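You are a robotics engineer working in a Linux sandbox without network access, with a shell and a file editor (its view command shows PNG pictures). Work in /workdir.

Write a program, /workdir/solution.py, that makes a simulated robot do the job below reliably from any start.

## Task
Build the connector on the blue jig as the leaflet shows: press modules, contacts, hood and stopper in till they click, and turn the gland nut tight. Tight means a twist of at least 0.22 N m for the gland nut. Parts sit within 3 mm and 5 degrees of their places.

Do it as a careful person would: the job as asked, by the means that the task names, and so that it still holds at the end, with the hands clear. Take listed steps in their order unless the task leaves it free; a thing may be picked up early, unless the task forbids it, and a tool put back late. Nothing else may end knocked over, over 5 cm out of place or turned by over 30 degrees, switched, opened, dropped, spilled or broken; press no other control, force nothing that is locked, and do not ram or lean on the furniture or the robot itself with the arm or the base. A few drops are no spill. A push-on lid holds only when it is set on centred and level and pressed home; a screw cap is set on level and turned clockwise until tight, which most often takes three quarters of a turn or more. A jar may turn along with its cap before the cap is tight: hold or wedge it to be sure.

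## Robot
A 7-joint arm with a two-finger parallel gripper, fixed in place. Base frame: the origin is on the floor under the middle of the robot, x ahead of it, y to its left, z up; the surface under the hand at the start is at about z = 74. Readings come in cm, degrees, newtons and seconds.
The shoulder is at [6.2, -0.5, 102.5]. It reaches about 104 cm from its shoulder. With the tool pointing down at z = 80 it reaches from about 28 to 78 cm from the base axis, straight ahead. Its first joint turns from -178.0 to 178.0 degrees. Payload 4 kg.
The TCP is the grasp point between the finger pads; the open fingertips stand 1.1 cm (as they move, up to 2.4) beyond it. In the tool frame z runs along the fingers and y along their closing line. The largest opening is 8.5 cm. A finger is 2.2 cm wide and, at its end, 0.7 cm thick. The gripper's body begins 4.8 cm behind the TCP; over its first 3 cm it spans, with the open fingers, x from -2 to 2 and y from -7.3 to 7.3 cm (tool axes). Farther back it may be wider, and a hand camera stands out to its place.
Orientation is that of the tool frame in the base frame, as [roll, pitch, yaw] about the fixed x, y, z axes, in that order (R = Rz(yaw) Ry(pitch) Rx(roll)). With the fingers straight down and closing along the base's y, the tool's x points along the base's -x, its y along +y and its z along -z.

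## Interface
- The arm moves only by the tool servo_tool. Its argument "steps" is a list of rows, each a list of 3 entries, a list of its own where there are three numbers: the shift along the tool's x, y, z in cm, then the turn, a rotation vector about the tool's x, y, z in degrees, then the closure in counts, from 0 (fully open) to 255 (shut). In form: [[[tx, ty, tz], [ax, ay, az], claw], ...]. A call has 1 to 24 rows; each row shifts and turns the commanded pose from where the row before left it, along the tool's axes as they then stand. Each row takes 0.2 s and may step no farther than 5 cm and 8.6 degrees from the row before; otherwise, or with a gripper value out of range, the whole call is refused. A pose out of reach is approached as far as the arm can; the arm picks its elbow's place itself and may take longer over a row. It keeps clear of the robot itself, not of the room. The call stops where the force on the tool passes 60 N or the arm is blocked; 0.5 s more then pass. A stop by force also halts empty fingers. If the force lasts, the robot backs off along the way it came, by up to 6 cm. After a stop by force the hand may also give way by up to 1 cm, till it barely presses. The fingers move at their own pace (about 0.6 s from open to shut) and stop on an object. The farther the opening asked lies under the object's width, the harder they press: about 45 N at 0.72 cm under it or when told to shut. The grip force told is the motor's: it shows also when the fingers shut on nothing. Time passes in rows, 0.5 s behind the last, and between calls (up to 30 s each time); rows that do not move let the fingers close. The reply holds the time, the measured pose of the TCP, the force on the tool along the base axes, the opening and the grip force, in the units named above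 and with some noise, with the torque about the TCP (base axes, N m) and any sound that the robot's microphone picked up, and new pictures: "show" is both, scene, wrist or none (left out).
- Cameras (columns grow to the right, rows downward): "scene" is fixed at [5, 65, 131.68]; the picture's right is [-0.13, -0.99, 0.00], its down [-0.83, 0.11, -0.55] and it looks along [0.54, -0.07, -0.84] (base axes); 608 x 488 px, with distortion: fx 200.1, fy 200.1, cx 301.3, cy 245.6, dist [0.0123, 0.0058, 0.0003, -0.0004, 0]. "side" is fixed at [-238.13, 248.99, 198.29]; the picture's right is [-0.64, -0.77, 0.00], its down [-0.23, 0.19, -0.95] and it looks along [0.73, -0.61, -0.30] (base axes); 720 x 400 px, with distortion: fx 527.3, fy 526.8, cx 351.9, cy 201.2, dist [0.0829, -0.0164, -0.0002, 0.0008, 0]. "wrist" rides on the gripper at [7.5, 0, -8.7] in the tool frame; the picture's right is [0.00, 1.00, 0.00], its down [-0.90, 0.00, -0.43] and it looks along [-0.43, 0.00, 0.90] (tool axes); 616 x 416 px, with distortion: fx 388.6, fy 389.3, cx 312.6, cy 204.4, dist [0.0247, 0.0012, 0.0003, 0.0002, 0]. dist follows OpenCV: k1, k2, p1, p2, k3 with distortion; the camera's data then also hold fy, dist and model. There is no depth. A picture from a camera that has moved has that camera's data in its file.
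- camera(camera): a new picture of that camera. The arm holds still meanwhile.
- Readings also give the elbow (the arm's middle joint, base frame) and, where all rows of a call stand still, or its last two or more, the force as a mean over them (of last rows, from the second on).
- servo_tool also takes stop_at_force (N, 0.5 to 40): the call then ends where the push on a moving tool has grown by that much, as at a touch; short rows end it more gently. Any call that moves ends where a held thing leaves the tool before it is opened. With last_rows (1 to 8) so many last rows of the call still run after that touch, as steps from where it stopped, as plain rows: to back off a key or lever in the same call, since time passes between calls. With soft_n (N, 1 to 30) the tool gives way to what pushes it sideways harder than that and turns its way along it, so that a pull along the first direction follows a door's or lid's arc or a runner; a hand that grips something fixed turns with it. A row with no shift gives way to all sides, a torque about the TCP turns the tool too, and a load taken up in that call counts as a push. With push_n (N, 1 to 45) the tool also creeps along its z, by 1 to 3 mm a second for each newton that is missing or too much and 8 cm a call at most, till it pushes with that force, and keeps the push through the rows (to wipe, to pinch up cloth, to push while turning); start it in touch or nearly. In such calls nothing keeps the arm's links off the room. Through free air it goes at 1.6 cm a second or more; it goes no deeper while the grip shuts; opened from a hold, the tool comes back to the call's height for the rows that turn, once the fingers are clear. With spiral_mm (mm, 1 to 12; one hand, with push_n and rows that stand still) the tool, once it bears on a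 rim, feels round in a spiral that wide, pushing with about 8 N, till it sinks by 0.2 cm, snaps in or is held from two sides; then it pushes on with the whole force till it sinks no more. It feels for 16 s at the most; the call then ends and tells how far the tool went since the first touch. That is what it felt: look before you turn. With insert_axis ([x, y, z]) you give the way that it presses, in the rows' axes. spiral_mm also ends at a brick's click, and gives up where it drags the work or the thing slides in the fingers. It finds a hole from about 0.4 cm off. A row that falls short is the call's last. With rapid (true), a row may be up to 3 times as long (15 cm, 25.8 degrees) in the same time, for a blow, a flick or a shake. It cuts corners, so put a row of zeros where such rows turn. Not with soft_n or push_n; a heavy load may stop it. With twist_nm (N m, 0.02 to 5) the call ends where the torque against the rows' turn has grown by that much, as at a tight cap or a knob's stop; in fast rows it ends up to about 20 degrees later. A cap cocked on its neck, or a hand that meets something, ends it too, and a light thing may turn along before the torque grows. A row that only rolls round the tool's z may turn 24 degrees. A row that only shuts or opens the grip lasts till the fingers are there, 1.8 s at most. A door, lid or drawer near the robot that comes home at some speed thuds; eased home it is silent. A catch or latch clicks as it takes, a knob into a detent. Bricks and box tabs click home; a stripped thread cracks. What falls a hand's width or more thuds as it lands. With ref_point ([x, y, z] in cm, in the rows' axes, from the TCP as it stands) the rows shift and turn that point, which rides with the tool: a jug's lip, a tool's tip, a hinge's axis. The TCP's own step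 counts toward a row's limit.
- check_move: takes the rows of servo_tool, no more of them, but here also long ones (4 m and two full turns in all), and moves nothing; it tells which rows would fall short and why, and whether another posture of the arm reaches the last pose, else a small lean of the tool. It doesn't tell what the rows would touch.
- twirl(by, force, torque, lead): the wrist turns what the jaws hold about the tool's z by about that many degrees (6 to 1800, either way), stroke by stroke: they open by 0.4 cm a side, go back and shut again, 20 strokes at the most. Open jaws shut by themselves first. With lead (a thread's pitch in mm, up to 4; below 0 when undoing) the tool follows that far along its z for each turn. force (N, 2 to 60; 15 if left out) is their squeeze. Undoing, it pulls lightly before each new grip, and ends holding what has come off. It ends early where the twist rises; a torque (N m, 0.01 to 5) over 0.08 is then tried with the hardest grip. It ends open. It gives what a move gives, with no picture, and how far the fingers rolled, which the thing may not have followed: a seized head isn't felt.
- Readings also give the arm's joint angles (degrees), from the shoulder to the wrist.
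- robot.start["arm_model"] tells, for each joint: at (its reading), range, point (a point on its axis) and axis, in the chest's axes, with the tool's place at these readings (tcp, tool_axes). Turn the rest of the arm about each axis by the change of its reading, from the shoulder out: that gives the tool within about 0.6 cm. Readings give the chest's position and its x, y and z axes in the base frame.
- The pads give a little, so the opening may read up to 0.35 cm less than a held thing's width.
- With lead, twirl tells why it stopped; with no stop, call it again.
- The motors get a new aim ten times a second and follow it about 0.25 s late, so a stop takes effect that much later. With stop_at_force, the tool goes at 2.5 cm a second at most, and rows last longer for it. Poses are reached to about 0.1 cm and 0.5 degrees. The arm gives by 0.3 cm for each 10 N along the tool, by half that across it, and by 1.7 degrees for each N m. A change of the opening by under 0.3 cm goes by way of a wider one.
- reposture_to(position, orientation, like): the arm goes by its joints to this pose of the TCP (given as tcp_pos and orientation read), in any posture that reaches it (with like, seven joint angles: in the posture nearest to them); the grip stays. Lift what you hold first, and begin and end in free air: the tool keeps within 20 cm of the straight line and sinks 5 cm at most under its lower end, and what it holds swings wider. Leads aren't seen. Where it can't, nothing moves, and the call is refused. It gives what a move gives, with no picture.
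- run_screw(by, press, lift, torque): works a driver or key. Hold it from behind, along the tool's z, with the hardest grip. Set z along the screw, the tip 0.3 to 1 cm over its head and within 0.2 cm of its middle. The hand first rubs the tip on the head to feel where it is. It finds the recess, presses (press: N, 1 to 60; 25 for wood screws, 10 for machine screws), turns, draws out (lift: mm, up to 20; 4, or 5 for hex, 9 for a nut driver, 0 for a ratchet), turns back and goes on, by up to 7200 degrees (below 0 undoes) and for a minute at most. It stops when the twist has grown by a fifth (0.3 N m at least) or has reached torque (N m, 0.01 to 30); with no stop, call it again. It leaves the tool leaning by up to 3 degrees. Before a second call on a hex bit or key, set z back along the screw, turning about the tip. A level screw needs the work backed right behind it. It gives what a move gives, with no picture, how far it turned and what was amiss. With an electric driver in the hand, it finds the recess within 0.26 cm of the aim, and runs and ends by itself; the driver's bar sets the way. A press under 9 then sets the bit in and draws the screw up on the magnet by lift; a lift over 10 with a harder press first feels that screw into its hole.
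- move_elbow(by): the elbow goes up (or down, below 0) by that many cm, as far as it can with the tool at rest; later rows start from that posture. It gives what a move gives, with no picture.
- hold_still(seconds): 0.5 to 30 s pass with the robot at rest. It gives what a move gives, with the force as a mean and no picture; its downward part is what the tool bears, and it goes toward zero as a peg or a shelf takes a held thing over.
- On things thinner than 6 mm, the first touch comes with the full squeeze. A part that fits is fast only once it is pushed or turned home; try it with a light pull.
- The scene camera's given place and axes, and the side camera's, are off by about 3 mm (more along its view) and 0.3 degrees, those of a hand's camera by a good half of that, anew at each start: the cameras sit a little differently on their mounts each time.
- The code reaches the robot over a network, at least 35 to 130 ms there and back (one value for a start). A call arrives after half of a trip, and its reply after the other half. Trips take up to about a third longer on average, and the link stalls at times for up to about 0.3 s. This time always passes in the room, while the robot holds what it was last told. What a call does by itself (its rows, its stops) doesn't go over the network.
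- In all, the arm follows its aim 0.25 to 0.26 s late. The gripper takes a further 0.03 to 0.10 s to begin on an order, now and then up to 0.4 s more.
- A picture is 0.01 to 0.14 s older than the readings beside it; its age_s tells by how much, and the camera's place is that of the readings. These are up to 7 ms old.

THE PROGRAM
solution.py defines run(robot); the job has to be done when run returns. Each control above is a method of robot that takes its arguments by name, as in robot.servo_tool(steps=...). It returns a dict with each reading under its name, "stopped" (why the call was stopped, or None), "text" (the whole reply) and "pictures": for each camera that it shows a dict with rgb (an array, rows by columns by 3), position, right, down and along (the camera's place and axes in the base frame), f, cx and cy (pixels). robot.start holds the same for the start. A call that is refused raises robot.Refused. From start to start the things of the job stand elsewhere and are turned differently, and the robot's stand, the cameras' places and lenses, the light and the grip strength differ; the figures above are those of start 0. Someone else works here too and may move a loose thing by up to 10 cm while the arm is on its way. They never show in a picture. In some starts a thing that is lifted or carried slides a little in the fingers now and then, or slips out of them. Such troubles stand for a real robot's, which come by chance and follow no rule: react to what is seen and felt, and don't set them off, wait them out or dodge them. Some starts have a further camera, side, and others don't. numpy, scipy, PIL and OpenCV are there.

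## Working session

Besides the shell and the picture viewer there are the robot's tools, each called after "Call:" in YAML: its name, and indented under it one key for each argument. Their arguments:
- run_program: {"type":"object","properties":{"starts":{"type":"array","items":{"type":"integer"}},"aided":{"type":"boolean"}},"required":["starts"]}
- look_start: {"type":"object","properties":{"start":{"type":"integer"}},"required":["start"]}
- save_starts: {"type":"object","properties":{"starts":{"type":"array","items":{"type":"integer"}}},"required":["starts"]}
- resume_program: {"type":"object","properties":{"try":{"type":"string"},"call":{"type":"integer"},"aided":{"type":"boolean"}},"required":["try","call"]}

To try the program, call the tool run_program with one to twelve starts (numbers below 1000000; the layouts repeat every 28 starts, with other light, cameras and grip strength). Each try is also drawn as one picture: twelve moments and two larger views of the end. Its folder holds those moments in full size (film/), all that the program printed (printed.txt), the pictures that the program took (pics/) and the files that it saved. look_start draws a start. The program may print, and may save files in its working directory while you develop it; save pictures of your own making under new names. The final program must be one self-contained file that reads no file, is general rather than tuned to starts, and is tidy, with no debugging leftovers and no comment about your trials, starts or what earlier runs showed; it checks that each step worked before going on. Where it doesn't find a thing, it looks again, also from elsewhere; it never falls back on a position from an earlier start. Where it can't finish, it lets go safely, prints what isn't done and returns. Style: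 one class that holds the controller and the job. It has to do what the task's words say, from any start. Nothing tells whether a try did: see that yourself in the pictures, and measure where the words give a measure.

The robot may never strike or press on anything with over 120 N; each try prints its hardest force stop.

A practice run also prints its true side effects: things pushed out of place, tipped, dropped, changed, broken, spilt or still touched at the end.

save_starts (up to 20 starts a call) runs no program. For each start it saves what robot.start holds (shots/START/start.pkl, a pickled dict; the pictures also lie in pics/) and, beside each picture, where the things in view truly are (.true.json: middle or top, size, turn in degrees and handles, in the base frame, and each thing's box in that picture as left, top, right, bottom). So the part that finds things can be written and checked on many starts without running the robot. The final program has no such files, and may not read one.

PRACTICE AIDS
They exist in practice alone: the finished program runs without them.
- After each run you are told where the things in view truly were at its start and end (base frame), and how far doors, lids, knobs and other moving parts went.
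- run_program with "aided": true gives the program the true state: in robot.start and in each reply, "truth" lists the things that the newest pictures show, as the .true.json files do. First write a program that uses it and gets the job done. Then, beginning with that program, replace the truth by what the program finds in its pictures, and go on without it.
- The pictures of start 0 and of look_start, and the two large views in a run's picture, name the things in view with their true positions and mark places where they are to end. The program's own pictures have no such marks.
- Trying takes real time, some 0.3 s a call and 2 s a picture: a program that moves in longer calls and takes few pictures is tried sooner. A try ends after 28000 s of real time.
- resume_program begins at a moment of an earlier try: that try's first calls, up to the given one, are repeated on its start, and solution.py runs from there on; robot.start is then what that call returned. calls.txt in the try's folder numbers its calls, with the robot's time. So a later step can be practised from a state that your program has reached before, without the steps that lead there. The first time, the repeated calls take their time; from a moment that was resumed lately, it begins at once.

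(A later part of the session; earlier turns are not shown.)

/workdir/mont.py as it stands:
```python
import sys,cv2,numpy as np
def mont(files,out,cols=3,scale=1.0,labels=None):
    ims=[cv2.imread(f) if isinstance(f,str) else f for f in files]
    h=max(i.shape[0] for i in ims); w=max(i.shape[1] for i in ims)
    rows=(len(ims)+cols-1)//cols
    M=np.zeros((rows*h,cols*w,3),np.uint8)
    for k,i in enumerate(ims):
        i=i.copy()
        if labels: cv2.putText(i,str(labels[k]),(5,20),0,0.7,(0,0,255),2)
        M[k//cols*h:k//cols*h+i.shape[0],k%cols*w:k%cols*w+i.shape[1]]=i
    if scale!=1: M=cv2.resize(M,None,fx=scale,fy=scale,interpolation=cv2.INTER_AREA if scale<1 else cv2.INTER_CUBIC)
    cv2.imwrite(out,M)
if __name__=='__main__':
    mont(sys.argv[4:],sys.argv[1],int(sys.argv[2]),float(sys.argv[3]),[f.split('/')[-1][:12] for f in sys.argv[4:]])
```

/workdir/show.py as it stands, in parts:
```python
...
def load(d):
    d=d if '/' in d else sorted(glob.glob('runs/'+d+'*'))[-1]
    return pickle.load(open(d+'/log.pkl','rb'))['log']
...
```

Call:
run_program:
  starts: [96,97,98,99,100,101,102,103,104,105,106,107]

```text
start 96: the program ran to its end; ended at 1037 s after 482 calls; force stops 0; side effects: none; picture: runs/040_start96/film.png
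truly, at the start (base frame, cm): connector jig middle [39.1, 36.6, 75.4], turned 122.0 degrees; connector housing middle [59.1, 19.3, 78.1], turned -42.0 degrees; housing gasket middle [53.3, 12.9, 76.5], turned -42.0 degrees; rubber grommet middle [5.8, 73.6, 78.0], turned -36.0 degrees; orange module middle [17.3, 65.4, 79.0], turned 42.0 degrees; power contact middle [-0.2, 65.1, 76.7], turned -36.0 degrees; power contact middle [2.8, 69.4, 76.7], turned -36.0 degrees; white module middle [8.9, 77.8, 79.0], turned -36.0 degrees; power contact middle [4.0, 62.1, 76.7], turned -36.0 degrees; power contact middle [7.0, 66.3, 76.7], turned -36.0 degrees; blue module middle [21.6, 68.7, 79.0], turned -36.0 degrees; power contact middle [8.2, 59.1, 76.7], turned -36.0 degrees; power contact middle [11.3, 63.3, 76.7], turned -36.0 degrees; green module middle [13.1, 74.8, 79.0], turned -36.0 degrees; power contact middle [12.5, 56.1, 76.7], turned -36.0 degrees; power contact middle [15.5, 60.3, 76.7], turned -36.0 degrees
truly, at the end (base frame, cm): connector jig middle [39.1, 36.6, 75.4], turned 122.0 degrees; connector housing middle [39.1, 36.6, 77.3], turned 122.0 degrees; housing gasket middle [39.1, 36.6, 78.1], turned 122.0 degrees; connector hood middle [39.1, 36.6, 82.5], turned 123.0 degrees; gland nut middle [39.1, 36.6, 86.8], turned -100.0 degrees; gland stopper middle [39.1, 36.6, 87.9], turned 7.0 degrees; connector leaflet middle [47.3, 54.4, 87.3], turned -45.0 degrees; connector shell rest middle [59.1, 19.3, 75.1], turned -42.0 degrees
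Trouble: stopped on the way: stopped in row 18: the held thing left the tool; the commanded pose is now the measured one
The connector is built.

start 97: the program ran to its end; ended at 1101 s after 532 calls; force stops 0; side effects: none; picture: runs/040_start97/film.png
truly, at the start (base frame, cm): connector jig middle [29.4, 36.2, 75.4], turned 151.0 degrees; connector housing middle [46.8, 23.6, 75.9], turned 98.0 degrees; housing gasket middle [60.2, 1.1, 76.5], turned -48.0 degrees; rubber grommet middle [13.2, 67.7, 78.0], turned -35.0 degrees; orange module middle [24.7, 66.0, 79.0], turned -35.0 degrees; power contact middle [10.2, 63.4, 76.7], turned -35.0 degrees; white module middle [16.1, 72.0, 79.0], turned -35.0 degrees; power contact middle [11.5, 56.2, 76.7], turned -35.0 degrees; power contact middle [14.5, 60.4, 76.7], turned -35.0 degrees; blue module middle [28.9, 63.1, 79.0], turned -35.0 degrees; power contact middle [15.8, 53.2, 76.7], turned -35.0 degrees; power contact middle [18.8, 57.5, 76.7], turned -35.0 degrees; green module middle [20.4, 69.0, 79.0], turned -35.0 degrees; power contact middle [20.1, 50.2, 76.7], turned -35.0 degrees; power contact middle [23.0, 54.5, 76.7], turned -35.0 degrees; connector hood middle [72.8, 12.8, 80.2], turned -48.0 degrees
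truly, at the end (base frame, cm): connector jig middle [29.4, 36.2, 75.4], turned 151.0 degrees; connector housing middle [29.4, 36.2, 77.3], turned 151.0 degrees; housing gasket middle [29.5, 36.2, 78.1], turned -29.0 degrees; orange module middle [33.6, 33.9, 78.3], turned 151.0 degrees; white module middle [30.8, 35.4, 78.3], turned 151.0 degrees; connector hood middle [29.4, 36.2, 82.5], turned -29.0 degrees; gland nut middle [29.4, 36.2, 86.8], turned 12.0 degrees; gland stopper middle [29.4, 36.2, 87.9], turned -44.0 degrees; connector leaflet middle [53.6, 45.7, 87.3], turned -45.0 degrees; connector parts block middle [17.8, 61.0, 75.6], turned -35.0 degrees
The first module does not click: turning the housing round.
The connector is built.

start 98: the program ran to its end; ended at 893 s after 428 calls; force stops 0; side effects: none; picture: runs/040_start98/film.png
truly, at the start (base frame, cm): connector jig middle [39.0, 7.7, 75.4], turned -119.0 degrees; connector housing middle [44.4, -35.3, 78.1], turned -97.0 degrees; housing gasket middle [35.9, -34.2, 76.5], turned -97.0 degrees; rubber grommet middle [42.6, 42.2, 78.0], turned -89.0 degrees; orange module middle [48.0, 31.8, 79.0], turned -89.0 degrees; power contact middle [37.4, 42.1, 76.7], turned -89.0 degrees; white module middle [47.8, 42.2, 79.0], turned -89.0 degrees; power contact middle [37.5, 36.9, 76.7], turned -89.0 degrees; blue module middle [48.1, 26.6, 79.0], turned -89.0 degrees; green module middle [47.9, 37.0, 79.0], turned -89.0 degrees; connector hood middle [61.8, -36.1, 78.7], turned 41.0 degrees; gland nut middle [42.7, 34.4, 78.0], turned -89.0 degrees; gland stopper middle [51.3, 48.6, 75.3], turned -158.0 degrees; connector leaflet middle [61.1, 0.0, 87.3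], turned -88.0 degrees; connector shell rest middle [44.4, -35.3, 75.1], turned -97.0 degrees
truly, at the end (base frame, cm): connector jig middle [39.0, 7.7, 75.4], turned -119.0 degrees; connector housing middle [39.0, 7.7, 77.3], turned -119.0 degrees; housing gasket middle [39.0, 7.7, 78.1], turned 61.0 degrees; orange module middle [41.3, 11.9, 78.3], turned -119.0 degrees; white module middle [39.8, 9.1, 78.3], turned -119.0 degrees; blue module middle [38.3, 6.4, 78.3], turned -119.0 degrees; green module middle [36.7, 3.6, 78.3], turned -119.0 degrees; connector hood middle [39.0, 7.7, 82.5], turned 61.0 degrees; gland nut middle [39.0, 7.7, 86.8], turned -130.0 degrees; gland stopper middle [39.0, 7.7, 87.9], turned 172.0 degrees; connector leaflet middle [61.1, 0.0, 87.3], turned -88.0 degrees; connector parts block middle [40.0, 34.3, 75.6], turned -89.0 degrees
The connector is built.

start 99: the program ran to its end; ended at 1108 s after 491 calls; force stops 0; side effects: none; picture: runs/040_start99/film.png
truly, at the start (base frame, cm): connector jig middle [28.5, 34.4, 75.4], turned -60.0 degrees; connector housing middle [61.0, 18.6, 78.1], turned -36.0 degrees; housing gasket middle [55.9, 11.7, 76.5], turned -36.0 degrees; rubber grommet middle [5.5, 69.6, 78.0], turned -45.0 degrees; orange module middle [16.6, 65.9, 79.0], turned -45.0 degrees; power contact middle [-1.8, 62.2, 76.7], turned -45.0 degrees; power contact middle [1.9, 65.9, 76.7], turned -45.0 degrees; white module middle [9.2, 73.3, 79.0], turned -45.0 degrees; power contact middle [5.5, 62.2, 76.7], turned -45.0 degrees; blue module middle [20.2, 62.2, 79.0], turned -45.0 degrees; green module middle [12.9, 69.6, 79.0], turned -45.0 degrees; connector hood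 middle [74.5, 30.7, 78.5], turned -64.0 degrees; gland nut middle [11.0, 64.1, 78.0], turned -45.0 degrees; gland stopper middle [4.5, 77.3, 75.3], turned -43.0 degrees; connector leaflet middle [43.8, 50.8, 87.3], turned -45.0 degrees; connector parts block middle [9.2, 62.2, 75.6], turned -45.0 degrees
truly, at the end (base frame, cm): connector jig middle [28.5, 34.5, 75.4], turned -60.0 degrees; connector housing middle [28.5, 34.5, 77.3], turned -60.0 degrees; housing gasket middle [28.5, 34.4, 78.1], turned 120.0 degrees; white module middle [27.7, 35.8, 78.3], turned -60.0 degrees; green module middle [30.9, 30.4, 78.3], turned -60.0 degrees; connector hood middle [28.5, 34.5, 82.5], turned 120.0 degrees; gland nut middle [28.5, 34.5, 86.8], turned -87.0 degrees; gland stopper middle [13.3, 82.8, 74.9], turned -145.0 degrees; connector parts block middle [9.2, 62.2, 75.6], turned -45.0 degrees; connector leaflet middle [43.8, 50.8, 87.3], turned -45.0 degrees
Trouble: the gasket is not home
Trouble: the fingers touched something beside the stopper
Trouble: the fingers did not shut on the stopper
Trouble: no place to put the stopper down
Trouble: no place to put the stopper down
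Trouble: no place to put the stopper down
Trouble: no place to put the stopper down
Trouble: no place to put the stopper down
Trouble: no place to put the stopper down
Giving up: the step fails again and again. Not fitted: stopper

start 100: the program ran to its end; ended at 911 s after 422 calls; force stops 0; side effects: none; picture: runs/040_start100/film.png
truly, at the start (base frame, cm): connector jig middle [40.2, 20.2, 75.4], turned -69.0 degrees; connector housing middle [63.7, 6.1, 78.1], turned -35.0 degrees; housing gasket middle [58.7, -0.9, 76.5], turned -35.0 degrees; orange module middle [23.4, 63.5, 79.0], turned -41.0 degrees; white module middle [15.5, 70.3, 79.0], turned -41.0 degrees; blue module middle [27.4, 60.1, 79.0], turned -41.0 degrees; green module middle [19.5, 66.9, 79.0], turned -41.0 degrees; connector hood middle [79.1, 13.5, 78.6], turned -83.0 degrees; gland nut middle [18.1, 61.3, 78.0], turned -41.0 degrees; connector leaflet middle [47.8, 40.4, 87.3], turned -45.0 degrees; connector parts block middle [16.4, 59.3, 75.6], turned -41.0 degrees
truly, at the end (base frame, cm): connector jig middle [40.3, 20.2, 75.4], turned -69.0 degrees; connector housing middle [40.3, 20.2, 77.3], turned -69.0 degrees; housing gasket middle [40.3, 20.1, 78.1], turned 111.0 degrees; connector hood middle [40.3, 20.2, 82.5], turned 111.0 degrees; gland nut middle [40.3, 20.2, 86.8], turned -92.0 degrees; gland stopper middle [40.3, 20.2, 87.9], turned 53.0 degrees; connector leaflet middle [47.8, 40.4, 87.3], turned -45.0 degrees; connector shell rest middle [63.7, 6.1, 75.1], turned -35.0 degrees
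The connector is built.

start 101: the program ran to its end; ended at 1026 s after 451 calls; force stops 0; side effects: none; picture: runs/040_start101/film.png
truly, at the start (base frame, cm): connector jig middle [26.5, 26.9, 75.4], turned 113.0 degrees; connector housing middle [65.4, 10.2, 78.1], turned -42.0 degrees; housing gasket middle [59.6, 3.8, 76.5], turned -42.0 degrees; rubber grommet middle [6.8, 58.5, 78.0], turned -43.0 degrees; orange module middle [18.0, 55.3, 79.0], turned -43.0 degrees; power contact middle [-0.2, 50.8, 76.7], turned -43.0 degrees; power contact middle [3.3, 54.6, 76.7], turned -43.0 degrees; white module middle [10.3, 62.3, 79.0], turned -43.0 degrees; power contact middle [3.6, 47.3, 76.7], turned -43.0 degrees; power contact middle [7.1, 51.1, 76.7], turned -43.0 degrees; blue module middle [21.8, 51.7, 79.0], turned -43.0 degrees; power contact middle [7.4, 43.8, 76.7], turned -43.0 degrees; power contact middle [10.9, 47.6, 76.7], turned -43.0 degrees; green module middle [14.1, 58.8, 79.0], turned -43.0 degrees; power contact middle [11.2, 40.3, 76.7], turned -43.0 degrees; power contact middle [14.8, 44.1, 76.7], turned -43.0 degrees
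truly, at the end (base frame, cm): connector jig middle [26.4, 27.1, 75.4], turned 113.0 degrees; connector housing middle [26.4, 27.0, 77.3], turned 113.0 degrees; housing gasket middle [26.4, 27.1, 78.1], turned 113.0 degrees; white module middle [27.1, 25.6, 78.3], turned -66.0 degrees; blue module middle [25.8, 28.5, 78.3], turned -67.0 degrees; green module middle [24.6, 31.4, 78.3], turned -66.0 degrees; connector hood middle [26.4, 27.0, 82.5], turned 113.0 degrees; gland nut middle [26.4, 27.0, 86.8], turned -169.0 degrees; gland stopper middle [26.4, 27.0, 87.9], turned -9.0 degrees; connector leaflet middle [47.3, 40.2, 87.3], turned -45.0 degrees; connector parts block middle [10.8, 51.1, 75.6], turned -43.0 degrees
Trouble: stopped on the way: stopped in row 11: the held thing left the tool; the commanded pose is now the measured one
Trouble: the green does not go in
The connector is built.

start 102: the program ran to its end; ended at 1162 s after 544 calls; force stops 0; side effects: none; picture: runs/040_start102/film.png
truly, at the start (base frame, cm): connector jig middle [35.3, 31.2, 75.4], turned -60.0 degrees; connector housing middle [56.8, 11.4, 76.6], turned -146.0 degrees; rubber grommet middle [21.5, 66.6, 78.0], turned -48.0 degrees; orange module middle [32.3, 62.3, 79.0], turned -48.0 degrees; power contact middle [13.8, 59.7, 76.7], turned -48.0 degrees; power contact middle [17.7, 63.1, 76.7], turned -48.0 degrees; white module middle [25.4, 70.0, 79.0], turned -48.0 degrees; power contact middle [17.2, 55.8, 76.7], turned -48.0 degrees; power contact middle [21.1, 59.2, 76.7], turned -48.0 degrees; blue module middle [35.8, 58.4, 79.0], turned -48.0 degrees; power contact middle [20.7, 51.9, 76.7], turned -48.0 degrees; power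 contact middle [24.6, 55.4, 76.7], turned -48.0 degrees; green module middle [28.9, 66.2, 79.0], turned -48.0 degrees; power contact middle [24.1, 48.0, 76.7], turned -48.0 degrees; power contact middle [28.0, 51.5, 76.7], turned -48.0 degrees; connector hood middle [77.5, 12.1, 80.2], turned -47.0 degrees
truly, at the end (base frame, cm): connector jig middle [35.3, 31.2, 75.4], turned -60.0 degrees; connector housing middle [35.3, 31.2, 77.3], turned -60.0 degrees; housing gasket middle [35.4, 31.2, 78.1], turned 120.0 degrees; orange module middle [33.0, 35.3, 78.3], turned -60.0 degrees; white module middle [34.5, 32.6, 78.3], turned -60.0 degrees; blue module middle [36.1, 29.9, 78.3], turned -61.0 degrees; green module middle [37.7, 27.1, 78.3], turned -61.0 degrees; connector hood middle [35.3, 31.2, 82.5], turned 120.0 degrees; gland nut middle [35.3, 31.2, 86.8], turned -92.0 degrees; gland stopper middle [35.3, 31.2, 87.9], turned 152.0 degrees; connector leaflet middle [57.3, 42.3, 87.3], turned -45.0 degrees; connector parts block middle [24.8, 58.9, 75.6], turned -49.0 degrees
The first module does not click: turning the housing round.
The connector is built.

start 103: the program ran to its end; ended at 821 s after 405 calls; force stops 0; side effects: none; picture: runs/040_start103/film.png
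truly, at the start (base frame, cm): connector jig middle [39.3, 7.3, 75.4], turned 161.0 degrees; connector housing middle [49.4, -29.1, 78.1], turned -81.0 degrees; housing gasket middle [40.9, -30.4, 76.5], turned -81.0 degrees; orange module middle [52.4, 35.2, 79.0], turned -92.0 degrees; white module middle [52.9, 45.6, 79.0], turned -92.0 degrees; blue module middle [52.2, 30.0, 79.0], turned -92.0 degrees; green module middle [52.7, 40.4, 79.0], turned -92.0 degrees; connector hood middle [57.9, -27.9, 80.2], turned -81.0 degrees; gland nut middle [47.4, 38.0, 78.0], turned -92.0 degrees; connector leaflet middle [61.9, 5.0, 87.3], turned -90.0 degrees; connector shell rest middle [49.4, -29.1, 75.1], turned -81.0 degrees
truly, at the end (base frame, cm): connector jig middle [39.3, 7.3, 75.4], turned 161.0 degrees; connector housing middle [39.4, 7.3, 77.3], turned 161.0 degrees; housing gasket middle [39.4, 7.3, 78.1], turned -19.0 degrees; orange module middle [43.8, 5.8, 78.3], turned 161.0 degrees; white module middle [40.8, 6.8, 78.3], turned 161.0 degrees; blue module middle [37.9, 7.8, 78.3], turned 161.0 degrees; green module middle [34.9, 8.9, 78.3], turned 161.0 degrees; connector hood middle [39.4, 7.3, 82.5], turned -19.0 degrees; gland nut middle [39.4, 7.3, 86.8], turned -140.0 degrees; gland stopper middle [39.4, 7.3, 87.9], turned 1.0 degrees; connector leaflet middle [61.9, 5.0, 87.3], turned -90.0 degrees; connector parts block middle [44.6, 38.0, 75.6], turned -92.0 degrees
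The connector is built.

start 104: the program ran to its end; ended at 835 s after 405 calls; force stops 0; side effects: none; picture: runs/040_start104/film.png
truly, at the start (base frame, cm): connector jig middle [22.5, 28.8, 75.4], turned 134.0 degrees; connector housing middle [53.3, 11.9, 78.1], turned -48.0 degrees; housing gasket middle [46.9, 6.1, 76.5], turned -48.0 degrees; orange module middle [14.5, 68.3, 79.0], turned -43.0 degrees; white module middle [6.9, 75.4, 79.0], turned -43.0 degrees; power contact middle [3.6, 64.3, 76.7], turned -43.0 degrees; blue module middle [15.3, 60.3, 79.0], turned 42.0 degrees; power contact middle [3.9, 56.9, 76.7], turned -43.0 degrees; power contact middle [7.4, 60.7, 76.7], turned -43.0 degrees; green module middle [10.7, 71.8, 79.0], turned -43.0 degrees; power contact middle [7.6, 53.4, 76.7], turned -43.0 degrees; power contact middle [11.2, 57.1, 76.7], turned -43.0 degrees; connector hood middle [64.6, 25.6, 78.7], turned -5.0 degrees; gland nut middle [9.1, 66.3, 78.0], turned -43.0 degrees; gland stopper middle [21.8, 48.1, 75.3], turned -125.0 degrees; connector parts block middle [7.3, 64.4, 75.6], turned -43.0 degrees
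truly, at the end (base frame, cm): connector jig middle [22.5, 28.9, 75.4], turned 134.0 degrees; connector housing middle [22.5, 28.9, 77.3], turned 135.0 degrees; housing gasket middle [22.5, 28.9, 78.1], turned 135.0 degrees; orange module middle [25.8, 25.5, 78.3], turned -46.0 degrees; white module middle [23.6, 27.7, 78.3], turned -45.0 degrees; blue module middle [21.4, 30.0, 78.3], turned 135.0 degrees; green module middle [19.2, 32.2, 78.3], turned -45.0 degrees; connector hood middle [22.5, 28.9, 82.5], turned 134.0 degrees; gland nut middle [22.5, 28.9, 86.8], turned -87.0 degrees; gland stopper middle [22.5, 28.9, 87.9], turned 72.0 degrees; connector leaflet middle [40.1, 47.9, 87.3], turned -43.0 degrees
The connector is built.

start 105: the program ran to its end; ended at 1025 s after 489 calls; force stops 0; side effects: none; picture: runs/040_start105/film.png
truly, at the start (base frame, cm): connector jig middle [42.6, 8.6, 75.4], turned 179.0 degrees; connector housing middle [54.9, -30.2, 78.1], turned -97.0 degrees; housing gasket middle [46.4, -29.2, 76.5], turned -97.0 degrees; rubber grommet middle [53.3, 47.8, 78.0], turned -84.0 degrees; orange module middle [59.5, 38.0, 79.0], turned -84.0 degrees; power contact middle [42.9, 46.7, 76.7], turned -84.0 degrees; power contact middle [48.1, 47.2, 76.7], turned -84.0 degrees; white module middle [58.4, 48.3, 79.0], turned -84.0 degrees; power contact middle [43.5, 41.5, 76.7], turned -84.0 degrees; power contact middle [48.6, 42.1, 76.7], turned -84.0 degrees; blue module middle [56.5, 32.6, 79.0], turned -33.0 degrees; power contact middle [44.0, 36.3, 76.7], turned -84.0 degrees; power contact middle [49.2, 36.9, 76.7], turned -84.0 degrees; green module middle [59.0, 43.2, 79.0], turned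 -84.0 degrees; power contact middle [44.6, 31.2, 76.7], turned -84.0 degrees; power contact middle [49.7, 31.7, 76.7], turned -84.0 degrees
truly, at the end (base frame, cm): connector jig middle [42.6, 8.6, 75.4], turned 179.0 degrees; connector housing middle [42.6, 8.6, 77.3], turned 179.0 degrees; housing gasket middle [42.6, 8.6, 78.1], turned -1.0 degrees; orange module middle [47.4, 8.6, 78.3], turned 179.0 degrees; white module middle [44.2, 8.6, 78.3], turned 179.0 degrees; blue module middle [41.1, 8.6, 78.3], turned 180.0 degrees; green module middle [37.9, 8.7, 78.3], turned 180.0 degrees; connector hood middle [42.6, 8.6, 82.5], turned -1.0 degrees; gland nut middle [42.6, 8.6, 86.8], turned -132.0 degrees; gland stopper middle [42.6, 8.6, 87.9], turned 3.0 degrees; connector leaflet middle [65.9, 5.1, 87.3], turned -88.0 degrees; connector parts block middle [51.4, 39.7, 75.6], turned -84.0 degrees
Trouble: stopped on the way: stopped in row 16: the held thing left the tool; the commanded pose is now the measured one
The connector is built.

start 106: the program ran to its end; ended at 849 s after 428 calls; force stops 0; side effects: none; picture: runs/040_start106/film.png
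truly, at the start (base frame, cm): connector jig middle [45.7, 13.9, 75.4], turned 85.0 degrees; connector housing middle [44.4, -24.9, 78.1], turned -82.0 degrees; housing gasket middle [35.9, -26.1, 76.5], turned -82.0 degrees; rubber grommet middle [47.4, 53.5, 78.0], turned -79.0 degrees; orange module middle [52.5, 43.0, 79.0], turned -82.0 degrees; power contact middle [37.2, 51.6, 76.7], turned -79.0 degrees; power contact middle [42.3, 52.5, 76.7], turned -79.0 degrees; white module middle [52.5, 54.5, 79.0], turned -79.0 degrees; power contact middle [38.2, 46.4, 76.7], turned -79.0 degrees; power contact middle [43.3, 47.4, 76.7], turned -79.0 degrees; blue module middle [55.5, 39.1, 79.0], turned -79.0 degrees; power contact middle [39.2, 41.3, 76.7], turned -79.0 degrees; power contact middle [44.3, 42.3, 76.7], turned -79.0 degrees; green module middle [53.5, 49.4, 79.0], turned -79.0 degrees; power contact middle [40.1, 36.2, 76.7], turned -79.0 degrees; power contact middle [45.2, 37.2, 76.7], turned -79.0 degrees
truly, at the end (base frame, cm): connector jig middle [45.7, 13.9, 75.4], turned 85.0 degrees; connector housing middle [45.7, 13.9, 77.3], turned 85.0 degrees; housing gasket middle [45.7, 13.9, 78.1], turned 86.0 degrees; orange module middle [45.4, 9.2, 78.3], turned -95.0 degrees; white module middle [45.6, 12.4, 78.3], turned -95.0 degrees; blue module middle [45.8, 15.5, 78.3], turned -95.0 degrees; green module middle [46.1, 18.6, 78.3], turned -94.0 degrees; connector hood middle [45.7, 13.9, 82.5], turned 85.0 degrees; gland nut middle [45.7, 13.9, 86.8], turned 149.0 degrees; gland stopper middle [45.7, 13.9, 87.9], turned -110.0 degrees; connector leaflet middle [61.9, 10.0, 87.3], turned -90.0 degrees; connector parts block middle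 [46.4, 45.3, 75.6], turned -79.0 degrees
The connector is built.

start 107: the program ran to its end; ended at 1089 s after 498 calls; force stops 0; side effects: none; picture: runs/040_start107/film.png
truly, at the start (base frame, cm): connector jig middle [40.4, 22.1, 75.4], turned -148.0 degrees; connector housing middle [63.9, 7.4, 78.1], turned -37.0 degrees; housing gasket middle [58.8, 0.5, 76.5], turned -37.0 degrees; rubber grommet middle [18.7, 71.6, 78.0], turned -54.0 degrees; orange module middle [29.0, 66.3, 79.0], turned -54.0 degrees; power contact middle [10.3, 65.4, 76.7], turned -54.0 degrees; power contact middle [14.5, 68.5, 76.7], turned -54.0 degrees; white module middle [22.8, 74.6, 79.0], turned -54.0 degrees; power contact middle [13.4, 61.2, 76.7], turned -54.0 degrees; power contact middle [17.6, 64.3, 76.7], turned -54.0 degrees; blue module middle [32.1, 62.1, 79.0], turned -54.0 degrees; power contact middle [16.5, 57.0, 76.7], turned -54.0 degrees; power contact middle [20.6, 60.1, 76.7], turned -54.0 degrees; green module middle [25.9, 70.5, 79.0], turned -54.0 degrees; power contact middle [19.5, 52.8, 76.7], turned -54.0 degrees; power contact middle [23.7, 55.9, 76.7], turned -54.0 degrees
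truly, at the end (base frame, cm): connector jig middle [40.4, 22.1, 75.4], turned -148.0 degrees; connector housing middle [40.4, 22.2, 77.3], turned -148.0 degrees; housing gasket middle [40.4, 22.1, 78.1], turned 32.0 degrees; orange module middle [44.4, 24.6, 78.3], turned -148.0 degrees; white module middle [41.8, 23.0, 78.3], turned 32.0 degrees; blue module middle [39.1, 21.3, 78.3], turned -148.0 degrees; green module middle [36.4, 19.7, 78.3], turned -148.0 degrees; connector hood middle [40.4, 22.2, 82.5], turned -149.0 degrees; gland nut middle [40.4, 22.2, 86.8], turned -113.0 degrees; gland stopper middle [40.4, 22.2, 87.9], turned -2.0 degrees; connector leaflet middle [50.8, 43.7, 87.3], turned -45.0 degrees; connector shell rest middle [63.9, 7.4, 75.1], turned -37.0 degrees
Trouble: the contact 7 has swung in the fingers
Trouble: the fingers touched something beside the stopper
Trouble: the fingers touched something beside the stopper
The connector is built.
```

```bash
cd /workdir && cmp solution.py final_v2.py && echo same; cd runs/040_start99/pics && python /workdir/mont.py /workdir/tmp/a.png 5 0.6 $(ls *.png | tail -20); cd /workdir; python - <<'E'
import json,glob
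for f in sorted(glob.glob('/workdir/runs/040_start99/pics/*.json'))[-20:]:
    j=json.load(open(f)); print(f[-14:-11],j['position'],[round(x,2) for x in j['along']],end=' | ')
E
echo; tail -22 runs/040_start99/calls.txt | tr '\n' ';'
```

```text
same
472 [4.82, 77.35, 108.55] [-0.0, -0.09, -1.0] | 474 [-4.82, 71.94, 106.44] [0.38, 0.13, -0.92] | 477 [17.71, 75.75, 96.48] [-0.25, 0.11, -0.96] | 479 [10.97, 79.92, 97.63] [-0.01, -0.09, -1.0] | 481 [3.95, 76.45, 96.42] [0.38, 0.1, -0.92] | 483 [18.52, 78.19, 90.05] [-0.35, 0.14, -0.92] | 488 [19.92, 73.22, 104.61] [-0.25, 0.1, -0.96] | 490 [10.98, 78.92, 106.84] [-0.01, -0.09, -1.0] | 492 [1.0, 74.07, 104.86] [0.38, 0.1, -0.92] | 494 [17.55, 76.35, 96.46] [-0.25, 0.11, -0.96] | 496 [10.9, 80.4, 97.69] [-0.01, -0.09, -1.0] | 498 [3.79, 77.14, 96.18] [0.38, 0.09, -0.92] | 501 [9.57, 78.77, 91.52] [0.06, 0.1, -0.99] | 507 [19.91, 74.48, 104.96] [-0.25, 0.11, -0.96] | 509 [11.24, 80.34, 107.05] [-0.01, -0.09, -1.0] | 511 [1.01, 75.65, 104.82] [0.38, 0.1, -0.92] | 513 [23.32, 76.59, 94.69] [-0.46, 0.21, -0.86] | 515 [14.14, 83.69, 97.74] [-0.01, -0.1, -1.0] | 517 [6.82, 80.35, 96.28] [0.38, 0.08, -0.92] | 519 [14.65, 81.91, 91.42] [-0.06, 0.11, -0.99] | 
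470 1008.8 s servo_tool;471 1008.9 s camera;472 1010.6 s servo_tool;473 1012.7 s servo_tool;474 1013.5 s servo_tool;475 1014.5 s servo_tool;476 1015.7 s servo_tool;477 1024.9 s servo_tool;478 1033.7 s servo_tool;479 1040.3 s servo_tool;480 1047.7 s servo_tool;481 1054.7 s servo_tool;482 1062.3 s servo_tool;483 1071.3 s servo_tool;484 1079.0 s servo_tool;485 1086.4 s servo_tool;486 1087.2 s servo_tool;487 1094.0 s servo_tool;488 1099.4 s servo_tool;489 1105.0 s servo_tool;490 1106.0 s servo_tool;491 1108.1 s servo_tool;
```

View /workdir/tmp/a.png

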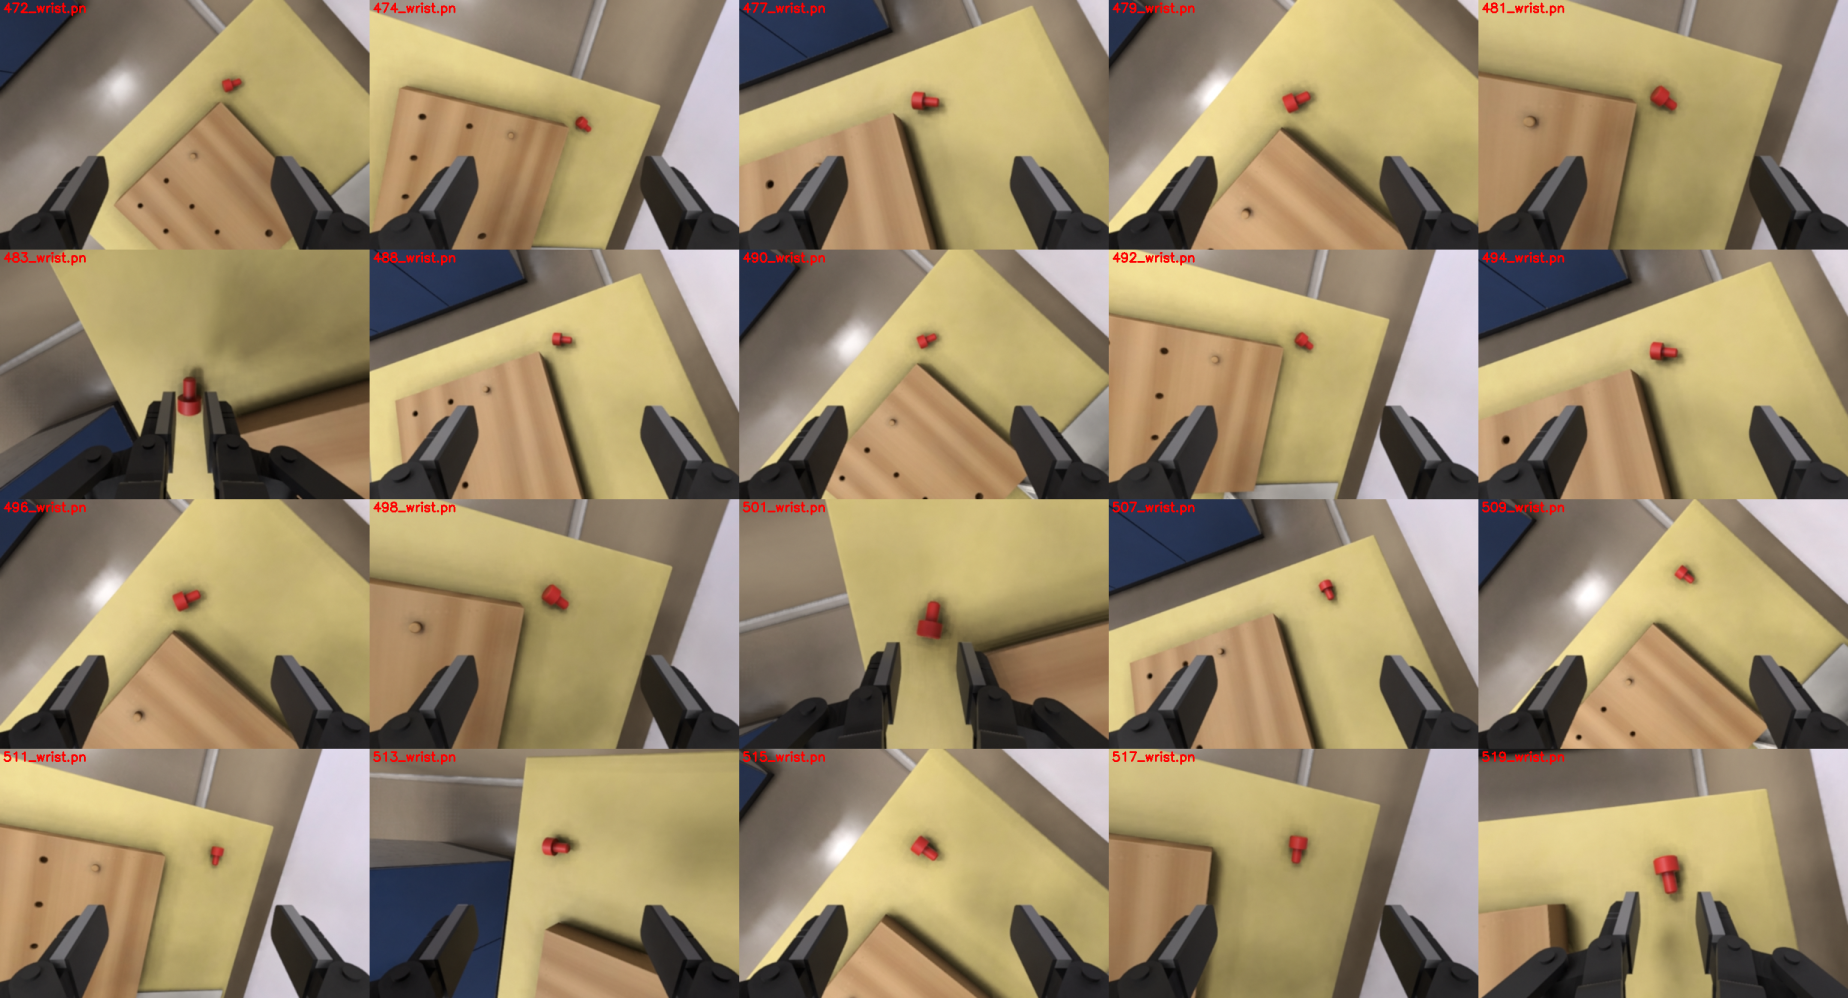

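```bash
cd /workdir && wc -l src/*.py solution.py && cmp solution.py final_v2.py && grep -n "def " src/p3_job.py src/p2_move.py
```

```text
   348 src/p0_head.py
   451 src/p1_see.py
   263 src/p2_move.py
   710 src/p3_job.py
  1776 solution.py
  3548 total
src/p3_job.py:1:    def look_at(self, point, far=24, swing=0, slant=0, bearing=0):
src/p3_job.py:16:    def middle(self, name):
src/p3_job.py:22:    def looks(self, name):
src/p3_job.py:27:    def look_round(self, point, far):
src/p3_job.py:30:    def searches(self, name):
src/p3_job.py:43:    def locate(self, name):
src/p3_job.py:68:    def take_stock(self):
src/p3_job.py:83:    def find_parts(self, views):
src/p3_job.py:92:    def calibrate(self):
src/p3_job.py:108:    def read_leaflet(self, views):
src/p3_job.py:126:    def contacts(self):
src/p3_job.py:129:    def find_contacts(self):
src/p3_job.py:149:    def grasps(self, name, askew, tight):
src/p3_job.py:177:    def reach_for(self, grasp):
src/p3_job.py:197:    def plan(self, name, seat):
src/p3_job.py:221:    def plan_setting(self, load, seat):
src/p3_job.py:235:        def is_clear(pose, z):
src/p3_job.py:250:    def track(self, name, views, spread=0.4):
src/p3_job.py:256:        def fitted(start):
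src/p3_job.py:271:    def hover(self, name, seat):
src/p3_job.py:295:    def pick(self, name, seat=None):
src/p3_job.py:321:    def holds(self):
src/p3_job.py:325:    def check_grip(self):
src/p3_job.py:329:    def check_hold(self):
src/p3_job.py:356:    def measure_assembly(self, view, hover):
src/p3_job.py:360:        def shown(pose):
src/p3_job.py:377:    def bring(self, seat):
src/p3_job.py:401:    def seated(self, seat, yaw):
src/p3_job.py:405:    def let_go(self):
src/p3_job.py:411:    def free_place(self):
src/p3_job.py:439:    def put_down(self):
src/p3_job.py:451:    def insert(self, seat):
src/p3_job.py:480:    def hand_over(self, point, opening, roll=0):
src/p3_job.py:484:    def press(self, name, seat, force):
src/p3_job.py:499:    def lies_on(self, name, seat, view):
src/p3_job.py:512:    def tighten(self, seat):
src/p3_job.py:540:    def roll_to(self, pose):
src/p3_job.py:549:    def twist(self, pose, hold):
src/p3_job.py:557:    def make_fast(self, name, seat):
src/p3_job.py:590:    def note_assembly(self):
src/p3_job.py:598:    def steps(self, order):
src/p3_job.py:606:    def turn_housing(self, module):
src/p3_job.py:622:    def set_aside(self, name):
src/p3_job.py:627:    def next_contact(self):
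src/p3_job.py:637:    def has_landed(self, name, seat):
src/p3_job.py:655:    def do_step(self, sort, seat):
src/p3_job.py:670:    def keep_trying(self, action, *arguments):
src/p3_job.py:680:    def back_off(self, put_down):
src/p3_job.py:696:    def build(self):
src/p2_move.py:3:    def take(self, reply):
src/p2_move.py:11:    def forward(self, joints):
src/p2_move.py:25:    def azimuth(self, point):
src/p2_move.py:28:    def solve(self, pose, strict=True):
src/p2_move.py:52:    def send(self, poses, **options):
src/p2_move.py:64:    def line(self, goal, pace=2.0, **options):
src/p2_move.py:73:    def sink(self, goal, heights, point=(0, 0, 2), slack=0.08, way=UP):
src/p2_move.py:85:    def over(self, goal, way=UP):
src/p2_move.py:88:    def lower(self, goal, short, force, pace, way=UP):
src/p2_move.py:92:    def lift(self, height):
src/p2_move.py:96:    def open_to(self, opening, move=True):
src/p2_move.py:103:    def hand_points(self, opening, load=None):
src/p2_move.py:124:    def clearance(self, poses, opening, without=(), load=None, margin=0.6):
src/p2_move.py:132:    def joint_path(self, start, goal):
src/p2_move.py:142:    def height(self, pose):
src/p2_move.py:147:    def raised(self, pose, rise, pull=0.0, aside=0.0):
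src/p2_move.py:156:    def travel(self, goal):
src/p2_move.py:186:    def mind_elbow(self):
src/p2_move.py:194:    def overlook(self, azimuth):
src/p2_move.py:205:    def table_points(self, view):
src/p2_move.py:212:    def sweep(self):
src/p2_move.py:237:    def set_balance(self, views, colour):
src/p2_move.py:244:    def note_table(self, points):
src/p2_move.py:252:    def note_room(self):
```

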